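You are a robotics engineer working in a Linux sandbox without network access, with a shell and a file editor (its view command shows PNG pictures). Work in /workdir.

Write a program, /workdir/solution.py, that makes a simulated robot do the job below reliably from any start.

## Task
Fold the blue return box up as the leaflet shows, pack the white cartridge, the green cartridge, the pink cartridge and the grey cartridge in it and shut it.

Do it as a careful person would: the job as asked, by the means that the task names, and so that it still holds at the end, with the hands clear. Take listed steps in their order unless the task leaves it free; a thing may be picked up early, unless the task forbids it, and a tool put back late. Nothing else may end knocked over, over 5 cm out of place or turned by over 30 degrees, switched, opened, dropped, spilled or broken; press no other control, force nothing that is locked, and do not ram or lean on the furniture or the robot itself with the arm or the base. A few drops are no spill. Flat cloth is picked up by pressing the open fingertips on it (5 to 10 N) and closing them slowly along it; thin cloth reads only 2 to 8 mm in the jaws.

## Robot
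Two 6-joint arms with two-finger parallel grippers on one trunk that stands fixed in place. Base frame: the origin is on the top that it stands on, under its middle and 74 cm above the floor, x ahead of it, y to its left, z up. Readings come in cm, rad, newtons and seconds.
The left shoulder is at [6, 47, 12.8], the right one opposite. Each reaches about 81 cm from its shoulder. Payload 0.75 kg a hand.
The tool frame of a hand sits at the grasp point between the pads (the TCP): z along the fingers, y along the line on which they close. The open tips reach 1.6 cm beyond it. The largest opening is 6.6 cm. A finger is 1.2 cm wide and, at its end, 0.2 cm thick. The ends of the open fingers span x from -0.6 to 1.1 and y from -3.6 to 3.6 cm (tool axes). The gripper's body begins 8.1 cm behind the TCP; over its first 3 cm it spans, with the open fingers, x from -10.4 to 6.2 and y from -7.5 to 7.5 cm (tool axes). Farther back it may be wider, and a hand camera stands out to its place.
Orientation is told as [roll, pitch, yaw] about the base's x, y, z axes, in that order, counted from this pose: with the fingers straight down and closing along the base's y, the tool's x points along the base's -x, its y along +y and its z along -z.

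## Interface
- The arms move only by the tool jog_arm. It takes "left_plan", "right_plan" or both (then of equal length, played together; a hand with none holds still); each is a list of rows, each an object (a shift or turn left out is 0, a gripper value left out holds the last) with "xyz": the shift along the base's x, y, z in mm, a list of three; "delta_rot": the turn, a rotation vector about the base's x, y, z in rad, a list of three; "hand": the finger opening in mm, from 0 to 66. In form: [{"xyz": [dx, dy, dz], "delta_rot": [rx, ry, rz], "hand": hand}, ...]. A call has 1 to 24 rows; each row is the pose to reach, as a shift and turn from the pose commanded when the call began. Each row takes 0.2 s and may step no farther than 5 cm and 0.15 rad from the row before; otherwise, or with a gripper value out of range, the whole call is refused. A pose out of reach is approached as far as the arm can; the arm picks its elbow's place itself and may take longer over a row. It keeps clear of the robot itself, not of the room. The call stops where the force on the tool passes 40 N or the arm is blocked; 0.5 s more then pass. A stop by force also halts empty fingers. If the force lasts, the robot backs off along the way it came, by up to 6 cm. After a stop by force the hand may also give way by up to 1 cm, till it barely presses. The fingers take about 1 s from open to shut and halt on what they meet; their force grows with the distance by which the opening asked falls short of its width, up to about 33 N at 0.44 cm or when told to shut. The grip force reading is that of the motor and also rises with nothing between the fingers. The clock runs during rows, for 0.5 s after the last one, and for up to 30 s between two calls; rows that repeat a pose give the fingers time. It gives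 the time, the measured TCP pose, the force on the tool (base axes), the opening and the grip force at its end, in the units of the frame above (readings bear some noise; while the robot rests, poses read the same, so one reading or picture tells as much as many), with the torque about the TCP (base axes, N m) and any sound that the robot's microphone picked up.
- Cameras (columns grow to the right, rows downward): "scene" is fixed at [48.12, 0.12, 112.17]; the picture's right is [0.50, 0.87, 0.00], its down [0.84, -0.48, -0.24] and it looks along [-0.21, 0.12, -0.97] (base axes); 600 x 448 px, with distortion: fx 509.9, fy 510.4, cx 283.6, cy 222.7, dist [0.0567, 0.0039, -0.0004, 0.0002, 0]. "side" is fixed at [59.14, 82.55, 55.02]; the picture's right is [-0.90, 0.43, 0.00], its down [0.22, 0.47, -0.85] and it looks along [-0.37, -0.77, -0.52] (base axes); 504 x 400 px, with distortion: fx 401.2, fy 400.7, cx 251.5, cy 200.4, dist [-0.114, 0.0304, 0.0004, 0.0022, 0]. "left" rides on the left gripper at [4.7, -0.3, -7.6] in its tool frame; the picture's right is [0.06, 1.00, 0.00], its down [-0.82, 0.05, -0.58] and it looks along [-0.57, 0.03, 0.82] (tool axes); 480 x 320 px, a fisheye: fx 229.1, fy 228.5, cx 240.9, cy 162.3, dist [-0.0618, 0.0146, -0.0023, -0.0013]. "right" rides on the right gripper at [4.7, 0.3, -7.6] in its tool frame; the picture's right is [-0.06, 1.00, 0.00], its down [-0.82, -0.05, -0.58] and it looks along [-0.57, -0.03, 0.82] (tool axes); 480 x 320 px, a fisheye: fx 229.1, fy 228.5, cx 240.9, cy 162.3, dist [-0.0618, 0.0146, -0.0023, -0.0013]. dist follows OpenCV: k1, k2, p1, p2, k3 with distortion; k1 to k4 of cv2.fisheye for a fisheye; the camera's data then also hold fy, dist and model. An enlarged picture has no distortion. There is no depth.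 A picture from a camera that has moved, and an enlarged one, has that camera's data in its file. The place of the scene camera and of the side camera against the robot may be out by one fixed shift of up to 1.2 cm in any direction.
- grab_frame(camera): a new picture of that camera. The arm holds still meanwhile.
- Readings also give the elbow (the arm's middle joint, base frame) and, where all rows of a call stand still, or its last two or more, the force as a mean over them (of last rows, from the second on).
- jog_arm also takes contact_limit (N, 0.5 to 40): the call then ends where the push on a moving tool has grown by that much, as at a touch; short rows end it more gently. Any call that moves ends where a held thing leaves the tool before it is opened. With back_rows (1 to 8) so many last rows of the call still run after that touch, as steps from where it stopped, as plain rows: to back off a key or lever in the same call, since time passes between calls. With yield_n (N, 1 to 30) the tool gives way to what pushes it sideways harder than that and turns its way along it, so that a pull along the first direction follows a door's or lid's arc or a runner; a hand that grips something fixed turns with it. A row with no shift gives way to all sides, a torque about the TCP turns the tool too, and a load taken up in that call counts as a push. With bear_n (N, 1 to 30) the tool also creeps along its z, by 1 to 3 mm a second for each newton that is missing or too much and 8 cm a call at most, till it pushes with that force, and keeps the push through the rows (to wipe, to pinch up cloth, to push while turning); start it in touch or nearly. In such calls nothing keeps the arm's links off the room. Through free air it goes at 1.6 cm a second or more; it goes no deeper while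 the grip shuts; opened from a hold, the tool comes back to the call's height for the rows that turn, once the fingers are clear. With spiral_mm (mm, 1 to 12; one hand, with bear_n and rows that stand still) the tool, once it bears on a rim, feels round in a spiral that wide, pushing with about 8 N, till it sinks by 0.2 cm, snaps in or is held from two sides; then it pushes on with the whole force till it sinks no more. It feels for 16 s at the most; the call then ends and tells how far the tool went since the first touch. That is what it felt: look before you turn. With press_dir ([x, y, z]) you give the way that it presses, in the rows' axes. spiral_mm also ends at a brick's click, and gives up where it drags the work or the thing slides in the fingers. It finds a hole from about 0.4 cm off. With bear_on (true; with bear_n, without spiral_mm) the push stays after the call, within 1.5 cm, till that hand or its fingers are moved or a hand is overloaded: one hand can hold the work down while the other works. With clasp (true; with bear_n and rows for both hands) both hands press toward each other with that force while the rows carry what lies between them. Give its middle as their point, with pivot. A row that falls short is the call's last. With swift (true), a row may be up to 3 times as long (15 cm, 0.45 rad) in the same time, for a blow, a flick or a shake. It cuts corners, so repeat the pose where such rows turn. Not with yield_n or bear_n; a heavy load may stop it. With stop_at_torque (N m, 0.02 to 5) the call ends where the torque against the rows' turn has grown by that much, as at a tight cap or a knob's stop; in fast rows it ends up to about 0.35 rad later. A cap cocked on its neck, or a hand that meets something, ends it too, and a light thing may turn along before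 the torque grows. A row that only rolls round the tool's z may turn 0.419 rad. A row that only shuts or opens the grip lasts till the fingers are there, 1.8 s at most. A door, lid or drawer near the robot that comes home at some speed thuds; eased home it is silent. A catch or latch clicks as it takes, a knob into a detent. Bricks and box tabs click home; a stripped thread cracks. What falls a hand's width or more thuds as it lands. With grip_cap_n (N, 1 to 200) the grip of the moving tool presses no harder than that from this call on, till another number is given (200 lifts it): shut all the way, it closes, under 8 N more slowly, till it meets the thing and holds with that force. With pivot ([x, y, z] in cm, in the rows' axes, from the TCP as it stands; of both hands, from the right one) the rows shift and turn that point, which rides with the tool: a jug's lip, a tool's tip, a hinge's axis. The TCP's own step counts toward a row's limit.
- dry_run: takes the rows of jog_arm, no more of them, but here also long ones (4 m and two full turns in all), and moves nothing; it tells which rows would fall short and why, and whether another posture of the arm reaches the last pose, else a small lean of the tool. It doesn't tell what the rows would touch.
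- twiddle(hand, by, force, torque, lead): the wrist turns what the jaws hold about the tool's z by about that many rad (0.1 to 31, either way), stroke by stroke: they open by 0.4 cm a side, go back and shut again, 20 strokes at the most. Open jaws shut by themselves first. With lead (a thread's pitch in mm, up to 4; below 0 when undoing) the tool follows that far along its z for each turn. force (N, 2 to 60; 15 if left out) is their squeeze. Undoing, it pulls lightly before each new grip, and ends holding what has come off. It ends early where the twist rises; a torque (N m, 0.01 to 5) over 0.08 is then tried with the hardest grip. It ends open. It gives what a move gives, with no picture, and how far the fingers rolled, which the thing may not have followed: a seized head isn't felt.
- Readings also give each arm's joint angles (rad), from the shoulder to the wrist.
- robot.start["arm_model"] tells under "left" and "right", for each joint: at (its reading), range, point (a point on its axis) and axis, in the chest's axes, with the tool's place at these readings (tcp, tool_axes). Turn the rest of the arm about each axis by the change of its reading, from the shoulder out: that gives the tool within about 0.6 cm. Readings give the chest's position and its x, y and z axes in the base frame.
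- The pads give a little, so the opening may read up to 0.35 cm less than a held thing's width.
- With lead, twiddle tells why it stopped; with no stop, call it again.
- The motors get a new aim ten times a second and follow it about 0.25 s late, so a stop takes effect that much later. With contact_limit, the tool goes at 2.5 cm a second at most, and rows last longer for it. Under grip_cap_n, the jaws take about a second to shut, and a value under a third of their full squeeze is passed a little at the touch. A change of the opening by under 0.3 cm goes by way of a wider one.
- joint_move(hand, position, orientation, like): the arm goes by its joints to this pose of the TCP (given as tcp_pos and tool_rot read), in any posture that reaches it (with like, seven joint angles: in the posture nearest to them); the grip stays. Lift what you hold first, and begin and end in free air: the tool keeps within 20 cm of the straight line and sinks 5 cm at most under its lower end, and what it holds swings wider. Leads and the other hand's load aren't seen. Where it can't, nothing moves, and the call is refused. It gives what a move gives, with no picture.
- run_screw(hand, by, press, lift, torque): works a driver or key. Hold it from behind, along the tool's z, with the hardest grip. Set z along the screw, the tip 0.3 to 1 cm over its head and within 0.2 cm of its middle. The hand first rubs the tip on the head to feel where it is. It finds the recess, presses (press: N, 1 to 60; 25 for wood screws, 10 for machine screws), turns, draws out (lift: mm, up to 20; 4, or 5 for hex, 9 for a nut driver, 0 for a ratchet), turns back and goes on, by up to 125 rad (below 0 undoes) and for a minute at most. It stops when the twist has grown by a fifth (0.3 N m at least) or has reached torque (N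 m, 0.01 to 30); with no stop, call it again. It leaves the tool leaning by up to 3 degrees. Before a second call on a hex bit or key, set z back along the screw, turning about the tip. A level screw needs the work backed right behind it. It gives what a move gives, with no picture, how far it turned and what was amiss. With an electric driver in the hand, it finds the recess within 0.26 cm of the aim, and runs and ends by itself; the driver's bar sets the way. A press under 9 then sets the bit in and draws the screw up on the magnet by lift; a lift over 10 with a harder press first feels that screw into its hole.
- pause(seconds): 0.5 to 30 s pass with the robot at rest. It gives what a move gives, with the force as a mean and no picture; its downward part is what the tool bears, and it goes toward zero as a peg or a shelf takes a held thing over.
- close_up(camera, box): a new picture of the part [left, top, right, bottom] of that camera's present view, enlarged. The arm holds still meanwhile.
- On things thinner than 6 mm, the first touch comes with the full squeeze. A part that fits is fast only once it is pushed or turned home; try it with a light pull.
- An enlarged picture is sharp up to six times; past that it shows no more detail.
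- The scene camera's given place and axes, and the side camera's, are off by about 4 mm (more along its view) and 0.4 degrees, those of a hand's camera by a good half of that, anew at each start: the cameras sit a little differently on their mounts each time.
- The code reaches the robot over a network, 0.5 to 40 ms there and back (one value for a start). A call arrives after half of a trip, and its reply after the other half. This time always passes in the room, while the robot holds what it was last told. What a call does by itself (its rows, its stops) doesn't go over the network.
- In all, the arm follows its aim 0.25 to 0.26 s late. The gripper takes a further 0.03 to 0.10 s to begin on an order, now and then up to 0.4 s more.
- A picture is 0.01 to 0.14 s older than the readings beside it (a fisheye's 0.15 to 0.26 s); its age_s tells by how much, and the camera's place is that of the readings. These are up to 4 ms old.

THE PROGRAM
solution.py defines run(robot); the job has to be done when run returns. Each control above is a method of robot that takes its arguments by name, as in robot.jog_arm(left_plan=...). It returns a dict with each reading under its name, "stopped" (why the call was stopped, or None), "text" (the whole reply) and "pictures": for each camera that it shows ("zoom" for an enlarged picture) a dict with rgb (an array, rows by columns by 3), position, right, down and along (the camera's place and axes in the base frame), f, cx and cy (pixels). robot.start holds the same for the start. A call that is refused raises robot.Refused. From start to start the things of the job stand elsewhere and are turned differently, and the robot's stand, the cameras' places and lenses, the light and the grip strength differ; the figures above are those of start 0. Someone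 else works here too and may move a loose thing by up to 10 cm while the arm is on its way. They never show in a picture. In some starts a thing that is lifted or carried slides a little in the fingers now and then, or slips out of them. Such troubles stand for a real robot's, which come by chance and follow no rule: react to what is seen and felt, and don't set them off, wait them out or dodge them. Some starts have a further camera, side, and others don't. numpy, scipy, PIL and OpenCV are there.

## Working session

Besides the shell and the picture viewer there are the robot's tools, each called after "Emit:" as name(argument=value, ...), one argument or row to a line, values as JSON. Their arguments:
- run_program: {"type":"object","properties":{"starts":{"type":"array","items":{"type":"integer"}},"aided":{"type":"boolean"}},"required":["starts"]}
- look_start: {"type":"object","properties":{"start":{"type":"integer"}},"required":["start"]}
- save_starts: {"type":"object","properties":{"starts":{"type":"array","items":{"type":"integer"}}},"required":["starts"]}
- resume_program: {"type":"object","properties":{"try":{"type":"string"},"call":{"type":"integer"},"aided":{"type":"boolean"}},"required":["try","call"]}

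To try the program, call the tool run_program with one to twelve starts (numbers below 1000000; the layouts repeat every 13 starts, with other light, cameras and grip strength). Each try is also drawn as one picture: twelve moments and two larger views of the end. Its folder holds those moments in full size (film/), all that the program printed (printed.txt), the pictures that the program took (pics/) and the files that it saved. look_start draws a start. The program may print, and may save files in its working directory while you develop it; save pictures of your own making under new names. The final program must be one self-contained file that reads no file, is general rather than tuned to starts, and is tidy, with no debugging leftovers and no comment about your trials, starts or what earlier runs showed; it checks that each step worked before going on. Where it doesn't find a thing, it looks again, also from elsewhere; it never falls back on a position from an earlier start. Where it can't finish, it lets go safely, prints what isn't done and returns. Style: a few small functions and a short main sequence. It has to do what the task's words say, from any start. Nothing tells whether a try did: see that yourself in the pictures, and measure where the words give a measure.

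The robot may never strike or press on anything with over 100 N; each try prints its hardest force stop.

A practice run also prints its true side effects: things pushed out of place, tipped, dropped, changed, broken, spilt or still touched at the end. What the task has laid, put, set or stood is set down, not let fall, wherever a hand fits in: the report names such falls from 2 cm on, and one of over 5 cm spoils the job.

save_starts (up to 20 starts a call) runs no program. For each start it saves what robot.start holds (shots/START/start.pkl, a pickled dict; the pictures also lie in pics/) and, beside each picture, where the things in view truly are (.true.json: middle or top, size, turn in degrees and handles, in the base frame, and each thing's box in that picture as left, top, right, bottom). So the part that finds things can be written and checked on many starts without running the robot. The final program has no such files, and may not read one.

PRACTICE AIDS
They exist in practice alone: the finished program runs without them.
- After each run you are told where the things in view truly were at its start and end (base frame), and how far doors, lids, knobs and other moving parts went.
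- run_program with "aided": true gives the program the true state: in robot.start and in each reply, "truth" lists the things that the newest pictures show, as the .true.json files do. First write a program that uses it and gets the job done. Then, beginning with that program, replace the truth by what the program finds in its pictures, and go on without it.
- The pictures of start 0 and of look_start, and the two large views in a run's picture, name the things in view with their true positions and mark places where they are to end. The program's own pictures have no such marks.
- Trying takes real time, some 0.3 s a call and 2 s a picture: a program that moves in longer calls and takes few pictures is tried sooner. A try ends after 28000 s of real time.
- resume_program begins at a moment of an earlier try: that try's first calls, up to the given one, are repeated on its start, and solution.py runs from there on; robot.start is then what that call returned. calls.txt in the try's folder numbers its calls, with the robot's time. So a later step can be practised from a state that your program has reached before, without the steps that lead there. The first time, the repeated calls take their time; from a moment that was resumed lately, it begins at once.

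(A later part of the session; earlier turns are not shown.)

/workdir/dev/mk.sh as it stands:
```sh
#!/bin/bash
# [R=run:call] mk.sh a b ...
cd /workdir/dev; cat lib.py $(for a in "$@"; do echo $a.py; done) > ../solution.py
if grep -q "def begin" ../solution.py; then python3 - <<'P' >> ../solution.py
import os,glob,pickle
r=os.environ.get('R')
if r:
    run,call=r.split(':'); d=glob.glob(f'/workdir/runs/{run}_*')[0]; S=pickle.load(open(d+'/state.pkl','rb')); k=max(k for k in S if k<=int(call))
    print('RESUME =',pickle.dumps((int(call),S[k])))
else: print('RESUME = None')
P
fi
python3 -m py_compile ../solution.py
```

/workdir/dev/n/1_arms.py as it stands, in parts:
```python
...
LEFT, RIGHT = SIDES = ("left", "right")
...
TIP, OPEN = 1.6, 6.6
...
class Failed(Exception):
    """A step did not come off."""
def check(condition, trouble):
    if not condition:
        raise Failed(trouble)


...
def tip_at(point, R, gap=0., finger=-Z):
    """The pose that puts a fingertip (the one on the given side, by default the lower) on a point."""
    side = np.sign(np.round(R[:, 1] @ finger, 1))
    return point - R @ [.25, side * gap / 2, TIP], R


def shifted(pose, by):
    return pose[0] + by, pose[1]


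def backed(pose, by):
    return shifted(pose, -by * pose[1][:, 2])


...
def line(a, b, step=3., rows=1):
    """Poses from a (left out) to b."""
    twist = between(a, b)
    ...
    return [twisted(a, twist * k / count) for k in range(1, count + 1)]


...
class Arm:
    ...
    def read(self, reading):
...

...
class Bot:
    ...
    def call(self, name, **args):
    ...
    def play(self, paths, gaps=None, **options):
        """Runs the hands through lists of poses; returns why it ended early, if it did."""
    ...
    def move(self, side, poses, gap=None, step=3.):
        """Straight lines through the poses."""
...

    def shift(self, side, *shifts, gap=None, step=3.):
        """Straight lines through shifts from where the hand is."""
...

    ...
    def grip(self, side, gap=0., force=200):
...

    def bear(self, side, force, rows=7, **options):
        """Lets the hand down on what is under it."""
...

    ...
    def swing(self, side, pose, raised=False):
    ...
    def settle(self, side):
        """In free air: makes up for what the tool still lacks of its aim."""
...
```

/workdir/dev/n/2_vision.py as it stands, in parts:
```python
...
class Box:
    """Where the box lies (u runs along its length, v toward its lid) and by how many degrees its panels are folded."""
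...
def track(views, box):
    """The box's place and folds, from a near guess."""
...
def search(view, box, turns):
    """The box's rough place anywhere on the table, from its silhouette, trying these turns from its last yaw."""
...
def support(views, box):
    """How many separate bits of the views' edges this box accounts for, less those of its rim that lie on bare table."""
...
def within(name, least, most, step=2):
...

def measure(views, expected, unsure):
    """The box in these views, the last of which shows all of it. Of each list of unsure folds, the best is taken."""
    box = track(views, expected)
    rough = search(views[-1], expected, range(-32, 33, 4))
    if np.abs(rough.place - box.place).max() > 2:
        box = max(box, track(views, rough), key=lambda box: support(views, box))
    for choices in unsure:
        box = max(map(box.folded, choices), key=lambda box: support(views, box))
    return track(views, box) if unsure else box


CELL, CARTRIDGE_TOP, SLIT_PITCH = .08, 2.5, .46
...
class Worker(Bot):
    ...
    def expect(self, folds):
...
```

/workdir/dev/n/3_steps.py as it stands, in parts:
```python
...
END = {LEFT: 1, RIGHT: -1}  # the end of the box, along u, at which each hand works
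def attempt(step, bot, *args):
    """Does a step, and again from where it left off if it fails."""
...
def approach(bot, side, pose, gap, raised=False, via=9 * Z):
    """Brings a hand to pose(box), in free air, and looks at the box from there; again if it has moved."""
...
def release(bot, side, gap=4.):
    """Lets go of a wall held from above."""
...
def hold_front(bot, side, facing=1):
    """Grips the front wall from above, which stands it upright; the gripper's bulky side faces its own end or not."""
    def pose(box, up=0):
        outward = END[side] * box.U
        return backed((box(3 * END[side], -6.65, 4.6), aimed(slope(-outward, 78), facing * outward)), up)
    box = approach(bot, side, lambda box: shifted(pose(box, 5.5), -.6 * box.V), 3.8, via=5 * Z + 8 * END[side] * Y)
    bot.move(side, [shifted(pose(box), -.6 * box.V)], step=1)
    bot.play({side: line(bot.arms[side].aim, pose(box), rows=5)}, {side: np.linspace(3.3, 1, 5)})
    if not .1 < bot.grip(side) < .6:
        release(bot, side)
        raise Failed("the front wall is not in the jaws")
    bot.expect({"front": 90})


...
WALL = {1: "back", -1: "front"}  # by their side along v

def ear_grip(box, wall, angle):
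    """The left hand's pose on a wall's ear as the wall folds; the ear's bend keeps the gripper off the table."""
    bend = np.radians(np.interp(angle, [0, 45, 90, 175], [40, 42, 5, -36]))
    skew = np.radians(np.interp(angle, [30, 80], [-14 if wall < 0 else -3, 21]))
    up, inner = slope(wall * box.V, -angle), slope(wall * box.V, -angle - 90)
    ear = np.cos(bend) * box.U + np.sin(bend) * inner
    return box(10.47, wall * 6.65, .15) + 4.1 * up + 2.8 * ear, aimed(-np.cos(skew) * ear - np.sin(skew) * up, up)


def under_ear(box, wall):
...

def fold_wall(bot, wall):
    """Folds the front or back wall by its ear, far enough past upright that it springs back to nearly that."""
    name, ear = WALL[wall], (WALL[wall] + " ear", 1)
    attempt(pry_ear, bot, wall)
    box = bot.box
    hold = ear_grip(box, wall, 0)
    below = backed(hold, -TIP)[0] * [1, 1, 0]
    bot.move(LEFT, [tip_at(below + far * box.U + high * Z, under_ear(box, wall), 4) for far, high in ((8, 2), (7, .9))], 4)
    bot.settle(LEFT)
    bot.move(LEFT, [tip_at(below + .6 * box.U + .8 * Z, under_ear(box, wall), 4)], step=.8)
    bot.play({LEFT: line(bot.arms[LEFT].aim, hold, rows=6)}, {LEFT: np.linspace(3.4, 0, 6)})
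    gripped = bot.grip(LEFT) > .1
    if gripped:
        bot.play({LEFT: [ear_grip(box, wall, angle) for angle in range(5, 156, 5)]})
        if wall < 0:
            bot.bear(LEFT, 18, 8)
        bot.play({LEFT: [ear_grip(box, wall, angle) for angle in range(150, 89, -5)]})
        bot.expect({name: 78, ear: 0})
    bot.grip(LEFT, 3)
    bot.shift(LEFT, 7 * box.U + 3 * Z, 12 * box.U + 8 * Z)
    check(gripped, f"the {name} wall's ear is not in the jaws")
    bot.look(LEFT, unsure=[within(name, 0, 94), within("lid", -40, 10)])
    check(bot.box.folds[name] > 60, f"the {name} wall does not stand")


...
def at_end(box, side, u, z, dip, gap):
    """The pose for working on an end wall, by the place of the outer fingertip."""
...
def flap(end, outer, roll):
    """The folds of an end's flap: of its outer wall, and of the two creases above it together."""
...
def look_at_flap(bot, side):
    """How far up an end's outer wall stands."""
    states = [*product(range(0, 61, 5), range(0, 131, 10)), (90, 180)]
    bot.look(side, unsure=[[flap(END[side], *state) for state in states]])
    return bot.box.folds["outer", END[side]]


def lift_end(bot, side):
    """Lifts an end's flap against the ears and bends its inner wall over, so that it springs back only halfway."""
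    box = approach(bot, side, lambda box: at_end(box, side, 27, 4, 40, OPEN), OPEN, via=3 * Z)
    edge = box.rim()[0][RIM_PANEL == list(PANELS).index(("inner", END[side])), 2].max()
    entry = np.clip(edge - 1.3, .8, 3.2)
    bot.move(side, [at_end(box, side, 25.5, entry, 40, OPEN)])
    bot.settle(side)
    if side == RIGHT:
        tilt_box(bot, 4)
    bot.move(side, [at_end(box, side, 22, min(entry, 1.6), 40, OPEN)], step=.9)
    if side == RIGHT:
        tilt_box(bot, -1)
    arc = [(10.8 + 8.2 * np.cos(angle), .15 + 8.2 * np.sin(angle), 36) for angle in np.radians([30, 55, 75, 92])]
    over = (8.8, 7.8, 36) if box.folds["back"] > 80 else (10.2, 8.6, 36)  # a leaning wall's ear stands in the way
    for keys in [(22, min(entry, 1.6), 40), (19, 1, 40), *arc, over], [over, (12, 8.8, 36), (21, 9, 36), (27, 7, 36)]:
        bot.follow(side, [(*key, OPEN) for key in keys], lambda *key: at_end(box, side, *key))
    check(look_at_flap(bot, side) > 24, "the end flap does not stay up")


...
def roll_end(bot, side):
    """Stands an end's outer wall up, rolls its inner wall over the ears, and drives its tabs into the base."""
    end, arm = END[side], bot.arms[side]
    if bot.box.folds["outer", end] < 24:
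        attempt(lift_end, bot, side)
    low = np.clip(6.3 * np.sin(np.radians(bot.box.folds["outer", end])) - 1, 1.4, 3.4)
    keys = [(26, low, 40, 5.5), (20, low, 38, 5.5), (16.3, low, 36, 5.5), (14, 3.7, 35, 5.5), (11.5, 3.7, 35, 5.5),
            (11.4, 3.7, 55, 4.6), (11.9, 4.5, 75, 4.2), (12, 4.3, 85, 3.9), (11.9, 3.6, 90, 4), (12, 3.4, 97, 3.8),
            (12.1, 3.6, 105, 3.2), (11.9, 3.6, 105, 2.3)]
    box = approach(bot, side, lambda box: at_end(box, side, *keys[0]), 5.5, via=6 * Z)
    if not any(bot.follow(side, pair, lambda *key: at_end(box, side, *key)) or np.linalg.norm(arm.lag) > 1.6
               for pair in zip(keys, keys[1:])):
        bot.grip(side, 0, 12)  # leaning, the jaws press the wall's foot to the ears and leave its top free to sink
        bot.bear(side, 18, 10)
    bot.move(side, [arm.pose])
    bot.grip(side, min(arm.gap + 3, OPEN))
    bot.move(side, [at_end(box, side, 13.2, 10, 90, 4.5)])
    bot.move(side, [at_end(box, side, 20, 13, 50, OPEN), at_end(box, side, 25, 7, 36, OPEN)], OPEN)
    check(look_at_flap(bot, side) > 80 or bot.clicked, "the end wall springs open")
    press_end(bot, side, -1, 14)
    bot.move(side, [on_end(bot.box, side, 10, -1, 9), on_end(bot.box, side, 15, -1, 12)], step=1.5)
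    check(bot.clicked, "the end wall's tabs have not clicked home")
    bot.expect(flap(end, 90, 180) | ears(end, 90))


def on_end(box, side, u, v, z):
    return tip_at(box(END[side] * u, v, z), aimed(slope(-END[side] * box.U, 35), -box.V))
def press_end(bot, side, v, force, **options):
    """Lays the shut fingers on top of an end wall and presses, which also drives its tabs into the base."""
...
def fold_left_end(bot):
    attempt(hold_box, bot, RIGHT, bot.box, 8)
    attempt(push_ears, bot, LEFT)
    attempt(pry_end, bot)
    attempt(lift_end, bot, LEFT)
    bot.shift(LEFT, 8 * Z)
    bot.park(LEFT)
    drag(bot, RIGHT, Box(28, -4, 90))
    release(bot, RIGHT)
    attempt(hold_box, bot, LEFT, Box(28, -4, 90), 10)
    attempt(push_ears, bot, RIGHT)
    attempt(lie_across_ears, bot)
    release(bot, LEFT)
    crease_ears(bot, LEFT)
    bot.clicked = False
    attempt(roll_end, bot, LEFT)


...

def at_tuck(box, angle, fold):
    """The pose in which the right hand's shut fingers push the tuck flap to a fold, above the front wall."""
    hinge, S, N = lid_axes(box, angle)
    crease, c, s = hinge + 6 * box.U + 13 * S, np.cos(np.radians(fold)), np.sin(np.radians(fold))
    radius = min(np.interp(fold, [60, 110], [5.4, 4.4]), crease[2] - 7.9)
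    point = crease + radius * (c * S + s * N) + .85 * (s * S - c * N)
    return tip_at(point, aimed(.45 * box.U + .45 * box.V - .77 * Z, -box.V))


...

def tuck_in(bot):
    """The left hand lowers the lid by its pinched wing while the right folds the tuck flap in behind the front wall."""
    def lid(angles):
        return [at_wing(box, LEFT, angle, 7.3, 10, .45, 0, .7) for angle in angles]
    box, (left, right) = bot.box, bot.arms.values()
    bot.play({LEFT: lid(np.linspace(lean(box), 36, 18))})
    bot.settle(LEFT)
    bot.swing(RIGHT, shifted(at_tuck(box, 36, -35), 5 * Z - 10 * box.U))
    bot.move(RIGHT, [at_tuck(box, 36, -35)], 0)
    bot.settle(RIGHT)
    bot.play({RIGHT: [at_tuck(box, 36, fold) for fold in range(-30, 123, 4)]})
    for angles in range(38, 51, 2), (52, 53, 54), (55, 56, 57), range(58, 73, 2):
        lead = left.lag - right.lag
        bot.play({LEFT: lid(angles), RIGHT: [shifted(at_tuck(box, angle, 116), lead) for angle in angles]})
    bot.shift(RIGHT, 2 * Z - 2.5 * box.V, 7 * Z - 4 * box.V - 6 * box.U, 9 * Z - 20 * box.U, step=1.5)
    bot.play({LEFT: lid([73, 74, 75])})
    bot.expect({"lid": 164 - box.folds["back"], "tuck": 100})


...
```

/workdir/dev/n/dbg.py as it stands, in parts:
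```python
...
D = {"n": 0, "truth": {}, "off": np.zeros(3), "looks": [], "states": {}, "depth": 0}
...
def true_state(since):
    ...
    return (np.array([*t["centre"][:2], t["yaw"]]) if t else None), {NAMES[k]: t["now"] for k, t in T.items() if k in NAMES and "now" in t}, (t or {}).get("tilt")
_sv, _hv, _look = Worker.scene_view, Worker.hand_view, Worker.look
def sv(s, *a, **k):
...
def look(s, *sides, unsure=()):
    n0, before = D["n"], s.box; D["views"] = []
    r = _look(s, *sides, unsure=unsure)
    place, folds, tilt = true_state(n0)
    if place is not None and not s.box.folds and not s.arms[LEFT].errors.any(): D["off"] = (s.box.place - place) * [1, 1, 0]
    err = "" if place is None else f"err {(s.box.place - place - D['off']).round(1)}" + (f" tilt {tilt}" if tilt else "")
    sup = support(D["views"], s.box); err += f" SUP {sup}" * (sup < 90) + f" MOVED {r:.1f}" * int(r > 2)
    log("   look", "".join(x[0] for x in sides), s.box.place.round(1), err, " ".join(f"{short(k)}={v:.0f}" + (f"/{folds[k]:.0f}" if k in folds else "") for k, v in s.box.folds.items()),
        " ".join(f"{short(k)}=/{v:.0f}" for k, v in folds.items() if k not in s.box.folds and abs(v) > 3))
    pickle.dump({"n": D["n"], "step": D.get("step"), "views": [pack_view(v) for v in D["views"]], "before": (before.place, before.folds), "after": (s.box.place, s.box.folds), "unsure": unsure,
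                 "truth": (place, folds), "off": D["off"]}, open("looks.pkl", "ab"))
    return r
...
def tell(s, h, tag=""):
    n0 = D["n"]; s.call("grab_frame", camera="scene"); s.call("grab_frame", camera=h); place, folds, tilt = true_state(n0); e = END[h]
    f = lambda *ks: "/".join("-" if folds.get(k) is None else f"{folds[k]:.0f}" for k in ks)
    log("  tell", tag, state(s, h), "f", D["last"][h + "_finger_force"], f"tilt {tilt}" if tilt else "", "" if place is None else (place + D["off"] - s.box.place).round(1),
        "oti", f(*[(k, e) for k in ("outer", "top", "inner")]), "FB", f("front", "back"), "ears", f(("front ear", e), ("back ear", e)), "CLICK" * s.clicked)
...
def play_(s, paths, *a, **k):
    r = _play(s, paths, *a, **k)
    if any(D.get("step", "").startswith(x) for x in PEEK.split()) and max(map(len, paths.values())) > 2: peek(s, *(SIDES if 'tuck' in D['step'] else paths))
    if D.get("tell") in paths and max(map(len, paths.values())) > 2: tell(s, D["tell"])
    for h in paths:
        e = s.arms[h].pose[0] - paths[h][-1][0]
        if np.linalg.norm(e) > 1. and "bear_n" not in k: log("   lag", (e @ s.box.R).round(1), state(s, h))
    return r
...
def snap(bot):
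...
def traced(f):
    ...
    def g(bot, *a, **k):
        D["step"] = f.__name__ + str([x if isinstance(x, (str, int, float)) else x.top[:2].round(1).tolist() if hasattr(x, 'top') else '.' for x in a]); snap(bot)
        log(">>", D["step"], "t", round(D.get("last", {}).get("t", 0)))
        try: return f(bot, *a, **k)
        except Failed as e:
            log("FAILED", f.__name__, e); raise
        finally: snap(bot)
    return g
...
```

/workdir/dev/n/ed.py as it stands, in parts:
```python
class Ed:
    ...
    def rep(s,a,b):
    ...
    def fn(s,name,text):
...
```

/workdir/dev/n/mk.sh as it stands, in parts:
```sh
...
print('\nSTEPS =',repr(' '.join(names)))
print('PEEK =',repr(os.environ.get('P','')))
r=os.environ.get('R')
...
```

```bash
cd /workdir/dev/n; cp -r ../n ../n_087; python3 - <<'E'
from ed import Ed
e=Ed('2_')
e.fn('measure','''def measure(views, expected, unsure):
    """The box in these views, the last of which shows all of it. Of each list of unsure folds, the best is taken."""
    def refined(box):
        for choices in unsure:
            box = max(map(box.folded, choices), key=partial(support, views))
        return track(views, box) if unsure else box
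    near, rough = track(views, expected), search(views[-1], expected, range(-32, 33, 4))
    if np.abs(rough.place - near.place).max() < 2:
        return refined(near)
    return max(refined(near), refined(track(views, rough)), key=partial(support, views))
''')
e=Ed('3_')
e.rep("[0, 45, 90, 175], [40, 42, 5, -36]","[0, 10, 20, 45, 90, 175], [38, 35, 36, 42, 5, -36]")
e.fn('fold_wall','''def take_ear(bot, wall):
    """Grips a wall's ear at the left end; returns how far up the wall already stands."""
    angle = bot.box.folds.get(WALL[wall], 0)
    if angle > 15:
        box = approach(bot, LEFT, lambda box: backed(ear_grip(box, wall, angle, 28), 7), OPEN, True)
        bot.move(LEFT, [ear_grip(box, wall, angle, 28)], step=1)
    else:
        attempt(pry_ear, bot, wall)
        box, angle = bot.box, 0
        below, R = backed(ear_grip(box, wall, 0), -TIP)[0] * [1, 1, 0], under_ear(box, wall)
        bot.move(LEFT, [tip_at(below + far * box.U + high * Z, R, 4) for far, high in ((8, 2), (7, .9))], 4)
        bot.settle(LEFT)
        bot.move(LEFT, [tip_at(below + .6 * box.U + .8 * Z, R, 4)], step=.8)
    bot.play({LEFT: line(bot.arms[LEFT].aim, ear_grip(box, wall, angle), rows=6)}, {LEFT: np.linspace(3.4, 0, 6)})
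    bot.grip(LEFT)
    return angle


def fold_wall(bot, wall):
    """Folds the front or back wall by its ear, far enough past upright that it springs back to nearly that."""
    def swing_wall(angles):
        return not bot.play({LEFT: [ear_grip(box, wall, angle) for angle in angles]}) and bot.arms[LEFT].gap > .1
    name, start, box = WALL[wall], take_ear(bot, wall), bot.box
    folded = bot.arms[LEFT].gap > .1 and swing_wall([*np.arange(start, 30, 2.5), *np.arange(max(start, 30), 156, 5)])
    if folded:
        if wall < 0:
            bot.bear(LEFT, 18, 8)
        swing_wall(range(150, 89, -5))
        bot.expect({name: 78, (name + " ear", 1): 0})
    bot.grip(LEFT, 3)
    bot.shift(LEFT, 7 * box.U + 3 * Z, 12 * box.U + 8 * Z)
    bot.look(LEFT, unsure=[within(name, 0, 94), within("lid", -40, 10)])
    check(folded and bot.box.folds[name] > 60, f"the {name} wall does not stand")
''')
e.rep("def ear_grip(box, wall, angle):","def ear_grip(box, wall, angle, most=90):")
e.rep("    bend = np.radians(np.interp(angle, [0, 10, 20, 45, 90, 175], [38, 35, 36, 42, 5, -36]))","    bend = np.radians(min(np.interp(angle, [0, 10, 20, 45, 90, 175], [38, 35, 36, 42, 5, -36]), most))")
e.rep("unsure=[[flap(END[side], *state) for state in states]])","unsure=[[flap(END[side], *state) for state in states], within(\"lid\", -30, 10)])")
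e.rep("entry = np.clip(edge - 1.3, .8, 3.2)","entry = np.clip(edge - 3, .8, 3.2)")
e.rep("""    over = (8.8, 7.8, 36) if box.folds["back"] > 80 else (10.2, 8.6, 36)  # a leaning wall's ear stands in the way
""","""    over = 7, 9, 36
""")
e.rep("[over, (12, 8.8, 36), (21, 9, 36), (27, 7, 36)]","[over, (12, 9.3, 36), (21, 9, 36), (27, 7, 36)]")
e.rep("""    if bot.box.folds["outer", end] < 24:
        attempt(lift_end""","""    if bot.box.folds["outer", end] < 40:
        attempt(lift_end""")
e.rep("""        bot.grip(side, 0, 12)  # leaning""","""        bot.grip(side)
        bot.grip(side, 0, 12)  # leaning""")
e.rep("""    check(look_at_flap(bot, side) > 80 or bot.clicked, "the end wall springs open")
    press_end(bot, side, -1, 14)
    bot.move(side, [on_end(bot.box, side, 10, -1, 9), on_end(bot.box, side, 15, -1, 12)], step=1.5)
    check(bot.clicked, "the end wall's tabs have not clicked home")
""","""    check(look_at_flap(bot, side) > 80 or bot.clicked, "the end wall springs open")
    press_end(bot, side, -1, 14)
    bot.move(side, [on_end(bot.box, side, 10, -1, 9), on_end(bot.box, side, 15, -1, 12)], step=1.5)
    if not bot.clicked:
        bot.move(side, [at_end(box, side, 20, 13, 50, OPEN), at_end(box, side, 25, 7, 36, OPEN)], OPEN)
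        look_at_flap(bot, side)
        raise Failed("the end wall's tabs have not clicked home")
""")
e.rep("""    release(bot, RIGHT)
    attempt(hold_box, bot, LEFT, Box(28, -4, 90), 10)""","""    release(bot, RIGHT)
    bot.expect({"front": 81})
    attempt(hold_box, bot, LEFT, Box(28, -4, 90), 10)""")
e.rep("def at_tuck(box, angle, fold):","def at_tuck(box, angle, fold, radius=4.4):")
e.rep("radius = min(np.interp(fold, [60, 110], [5.4, 4.4]), crease[2] - 7.9)","radius = min(radius, crease[2] - 7.9)")
e.rep("""    bot.swing(RIGHT, shifted(at_tuck(box, 36, -35), 5 * Z - 10 * box.U))
    bot.move(RIGHT, [at_tuck(box, 36, -35)], 0)
    bot.settle(RIGHT)
    bot.play({RIGHT: [at_tuck(box, 36, fold) for fold in range(-30, 123, 4)]})
""","""    fold_tuck(bot, box)
""")
e.rep("def tuck_in(bot):",'''def fold_tuck(bot, box):
    """The right hand's shut fingers fold the tuck flap of the half lowered lid, and stay on it."""
    for radius in 4.6, 3.8, 3.2:
        bot.swing(RIGHT, shifted(at_tuck(box, 36, -35), 5 * Z - 10 * box.U))
        bot.move(RIGHT, [at_tuck(box, 36, -35, radius + 2), at_tuck(box, 36, -35, radius)], 0)
        bot.settle(RIGHT)
        bot.play({RIGHT: [at_tuck(box, 36, fold, np.interp(fold, [60, 110], [radius, 4.4])) for fold in range(-30, 123, 4)]})
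        bot.expect({"lid": 126 - box.folds["back"], "tuck": 110})
        bot.look(LEFT, RIGHT, unsure=[within("tuck", -20, 130, 5)])
        if bot.box.folds["tuck"] > 70:
            return
        bot.shift(RIGHT, -6 * box.V + 2 * Z, -7 * box.V + 10 * Z - 6 * box.U)
    raise Failed("the tuck flap does not fold")


def tuck_in(bot):''')
s=open('dbg.py').read()
s=s.replace('''    if D.get("tell") in paths and max(map(len, paths.values())) > 2: tell(s, D["tell"])''','''    if any(D.get("step", "").startswith(x) for x in TELL.split()) and max(map(len, paths.values())) > 2 and len(paths) == 1: tell(s, *paths)''')
s=s.replace('''s.call("grab_frame", camera=h); place, folds, tilt = true_state(n0); e = END[h]''','''s.call("grab_frame", camera=LEFT); s.call("grab_frame", camera=RIGHT); place, folds, tilt = true_state(n0); e = END[h]''')
s=s.replace('''        D["step"] = f.__name__ +''','''        outer = D.get("step", "")
        D["step"] = f.__name__ +''').replace("finally: snap(bot)","finally: snap(bot); D[\"step\"] = outer")
s=s.replace('''sup = support(D["views"], s.box); err += f" SUP {sup}" * (sup < 90) +''','''sup = D["sup"]; err += f" SUP {sup}" * (sup < 90) +''')
s=s.replace("_sv, _hv, _look =",'''_measure = measure
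def measure(views, *a):
    b = _measure(views, *a); D["sup"] = support(views, b); return b
_sv, _hv, _look =''')
open('dbg.py','w').write(s)
s=open('mk.sh').read()
s=s.replace("print('PEEK =',repr(os.environ.get('P','')))","print('PEEK =',repr(os.environ.get('P','')));print('TELL =',repr(os.environ.get('T','')))")
open('mk.sh','w').write(s)
E
cat ed.py; T="roll_end['left']" ./mk.sh; grep -n "def fold_tuck" -A16 3_steps.py | head -5
```

```text
class Ed:
    def __init__(s,n): import glob; s.p=glob.glob(f'/workdir/dev/n/{n}*.py')[0]; s.s=open(s.p).read()
    def rep(s,a,b):
        assert a in s.s, a
        s.s=s.s.replace(a,b); s.save()
    def fn(s,name,text):
        import re
        m=re.search(r'^def '+name+r'\(.*?(?=\n\n\n\S|\Z)',s.s,re.S|re.M); assert m,name
        s.s=s.s[:m.start()]+text.strip('\n')+s.s[m.end():]; s.save()
    def save(s): open(s.p,'w').write(s.s.rstrip('\n')+'\n')
628:def fold_tuck(bot, box):
629-    """The right hand's shut fingers fold the tuck flap of the half lowered lid, and stay on it."""
630-    for radius in 4.6, 3.8, 3.2:
631-        bot.swing(RIGHT, shifted(at_tuck(box, 36, -35), 5 * Z - 10 * box.U))
632-        bot.move(RIGHT, [at_tuck(box, 36, -35, radius + 2), at_tuck(box, 36, -35, radius)], 0)
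```

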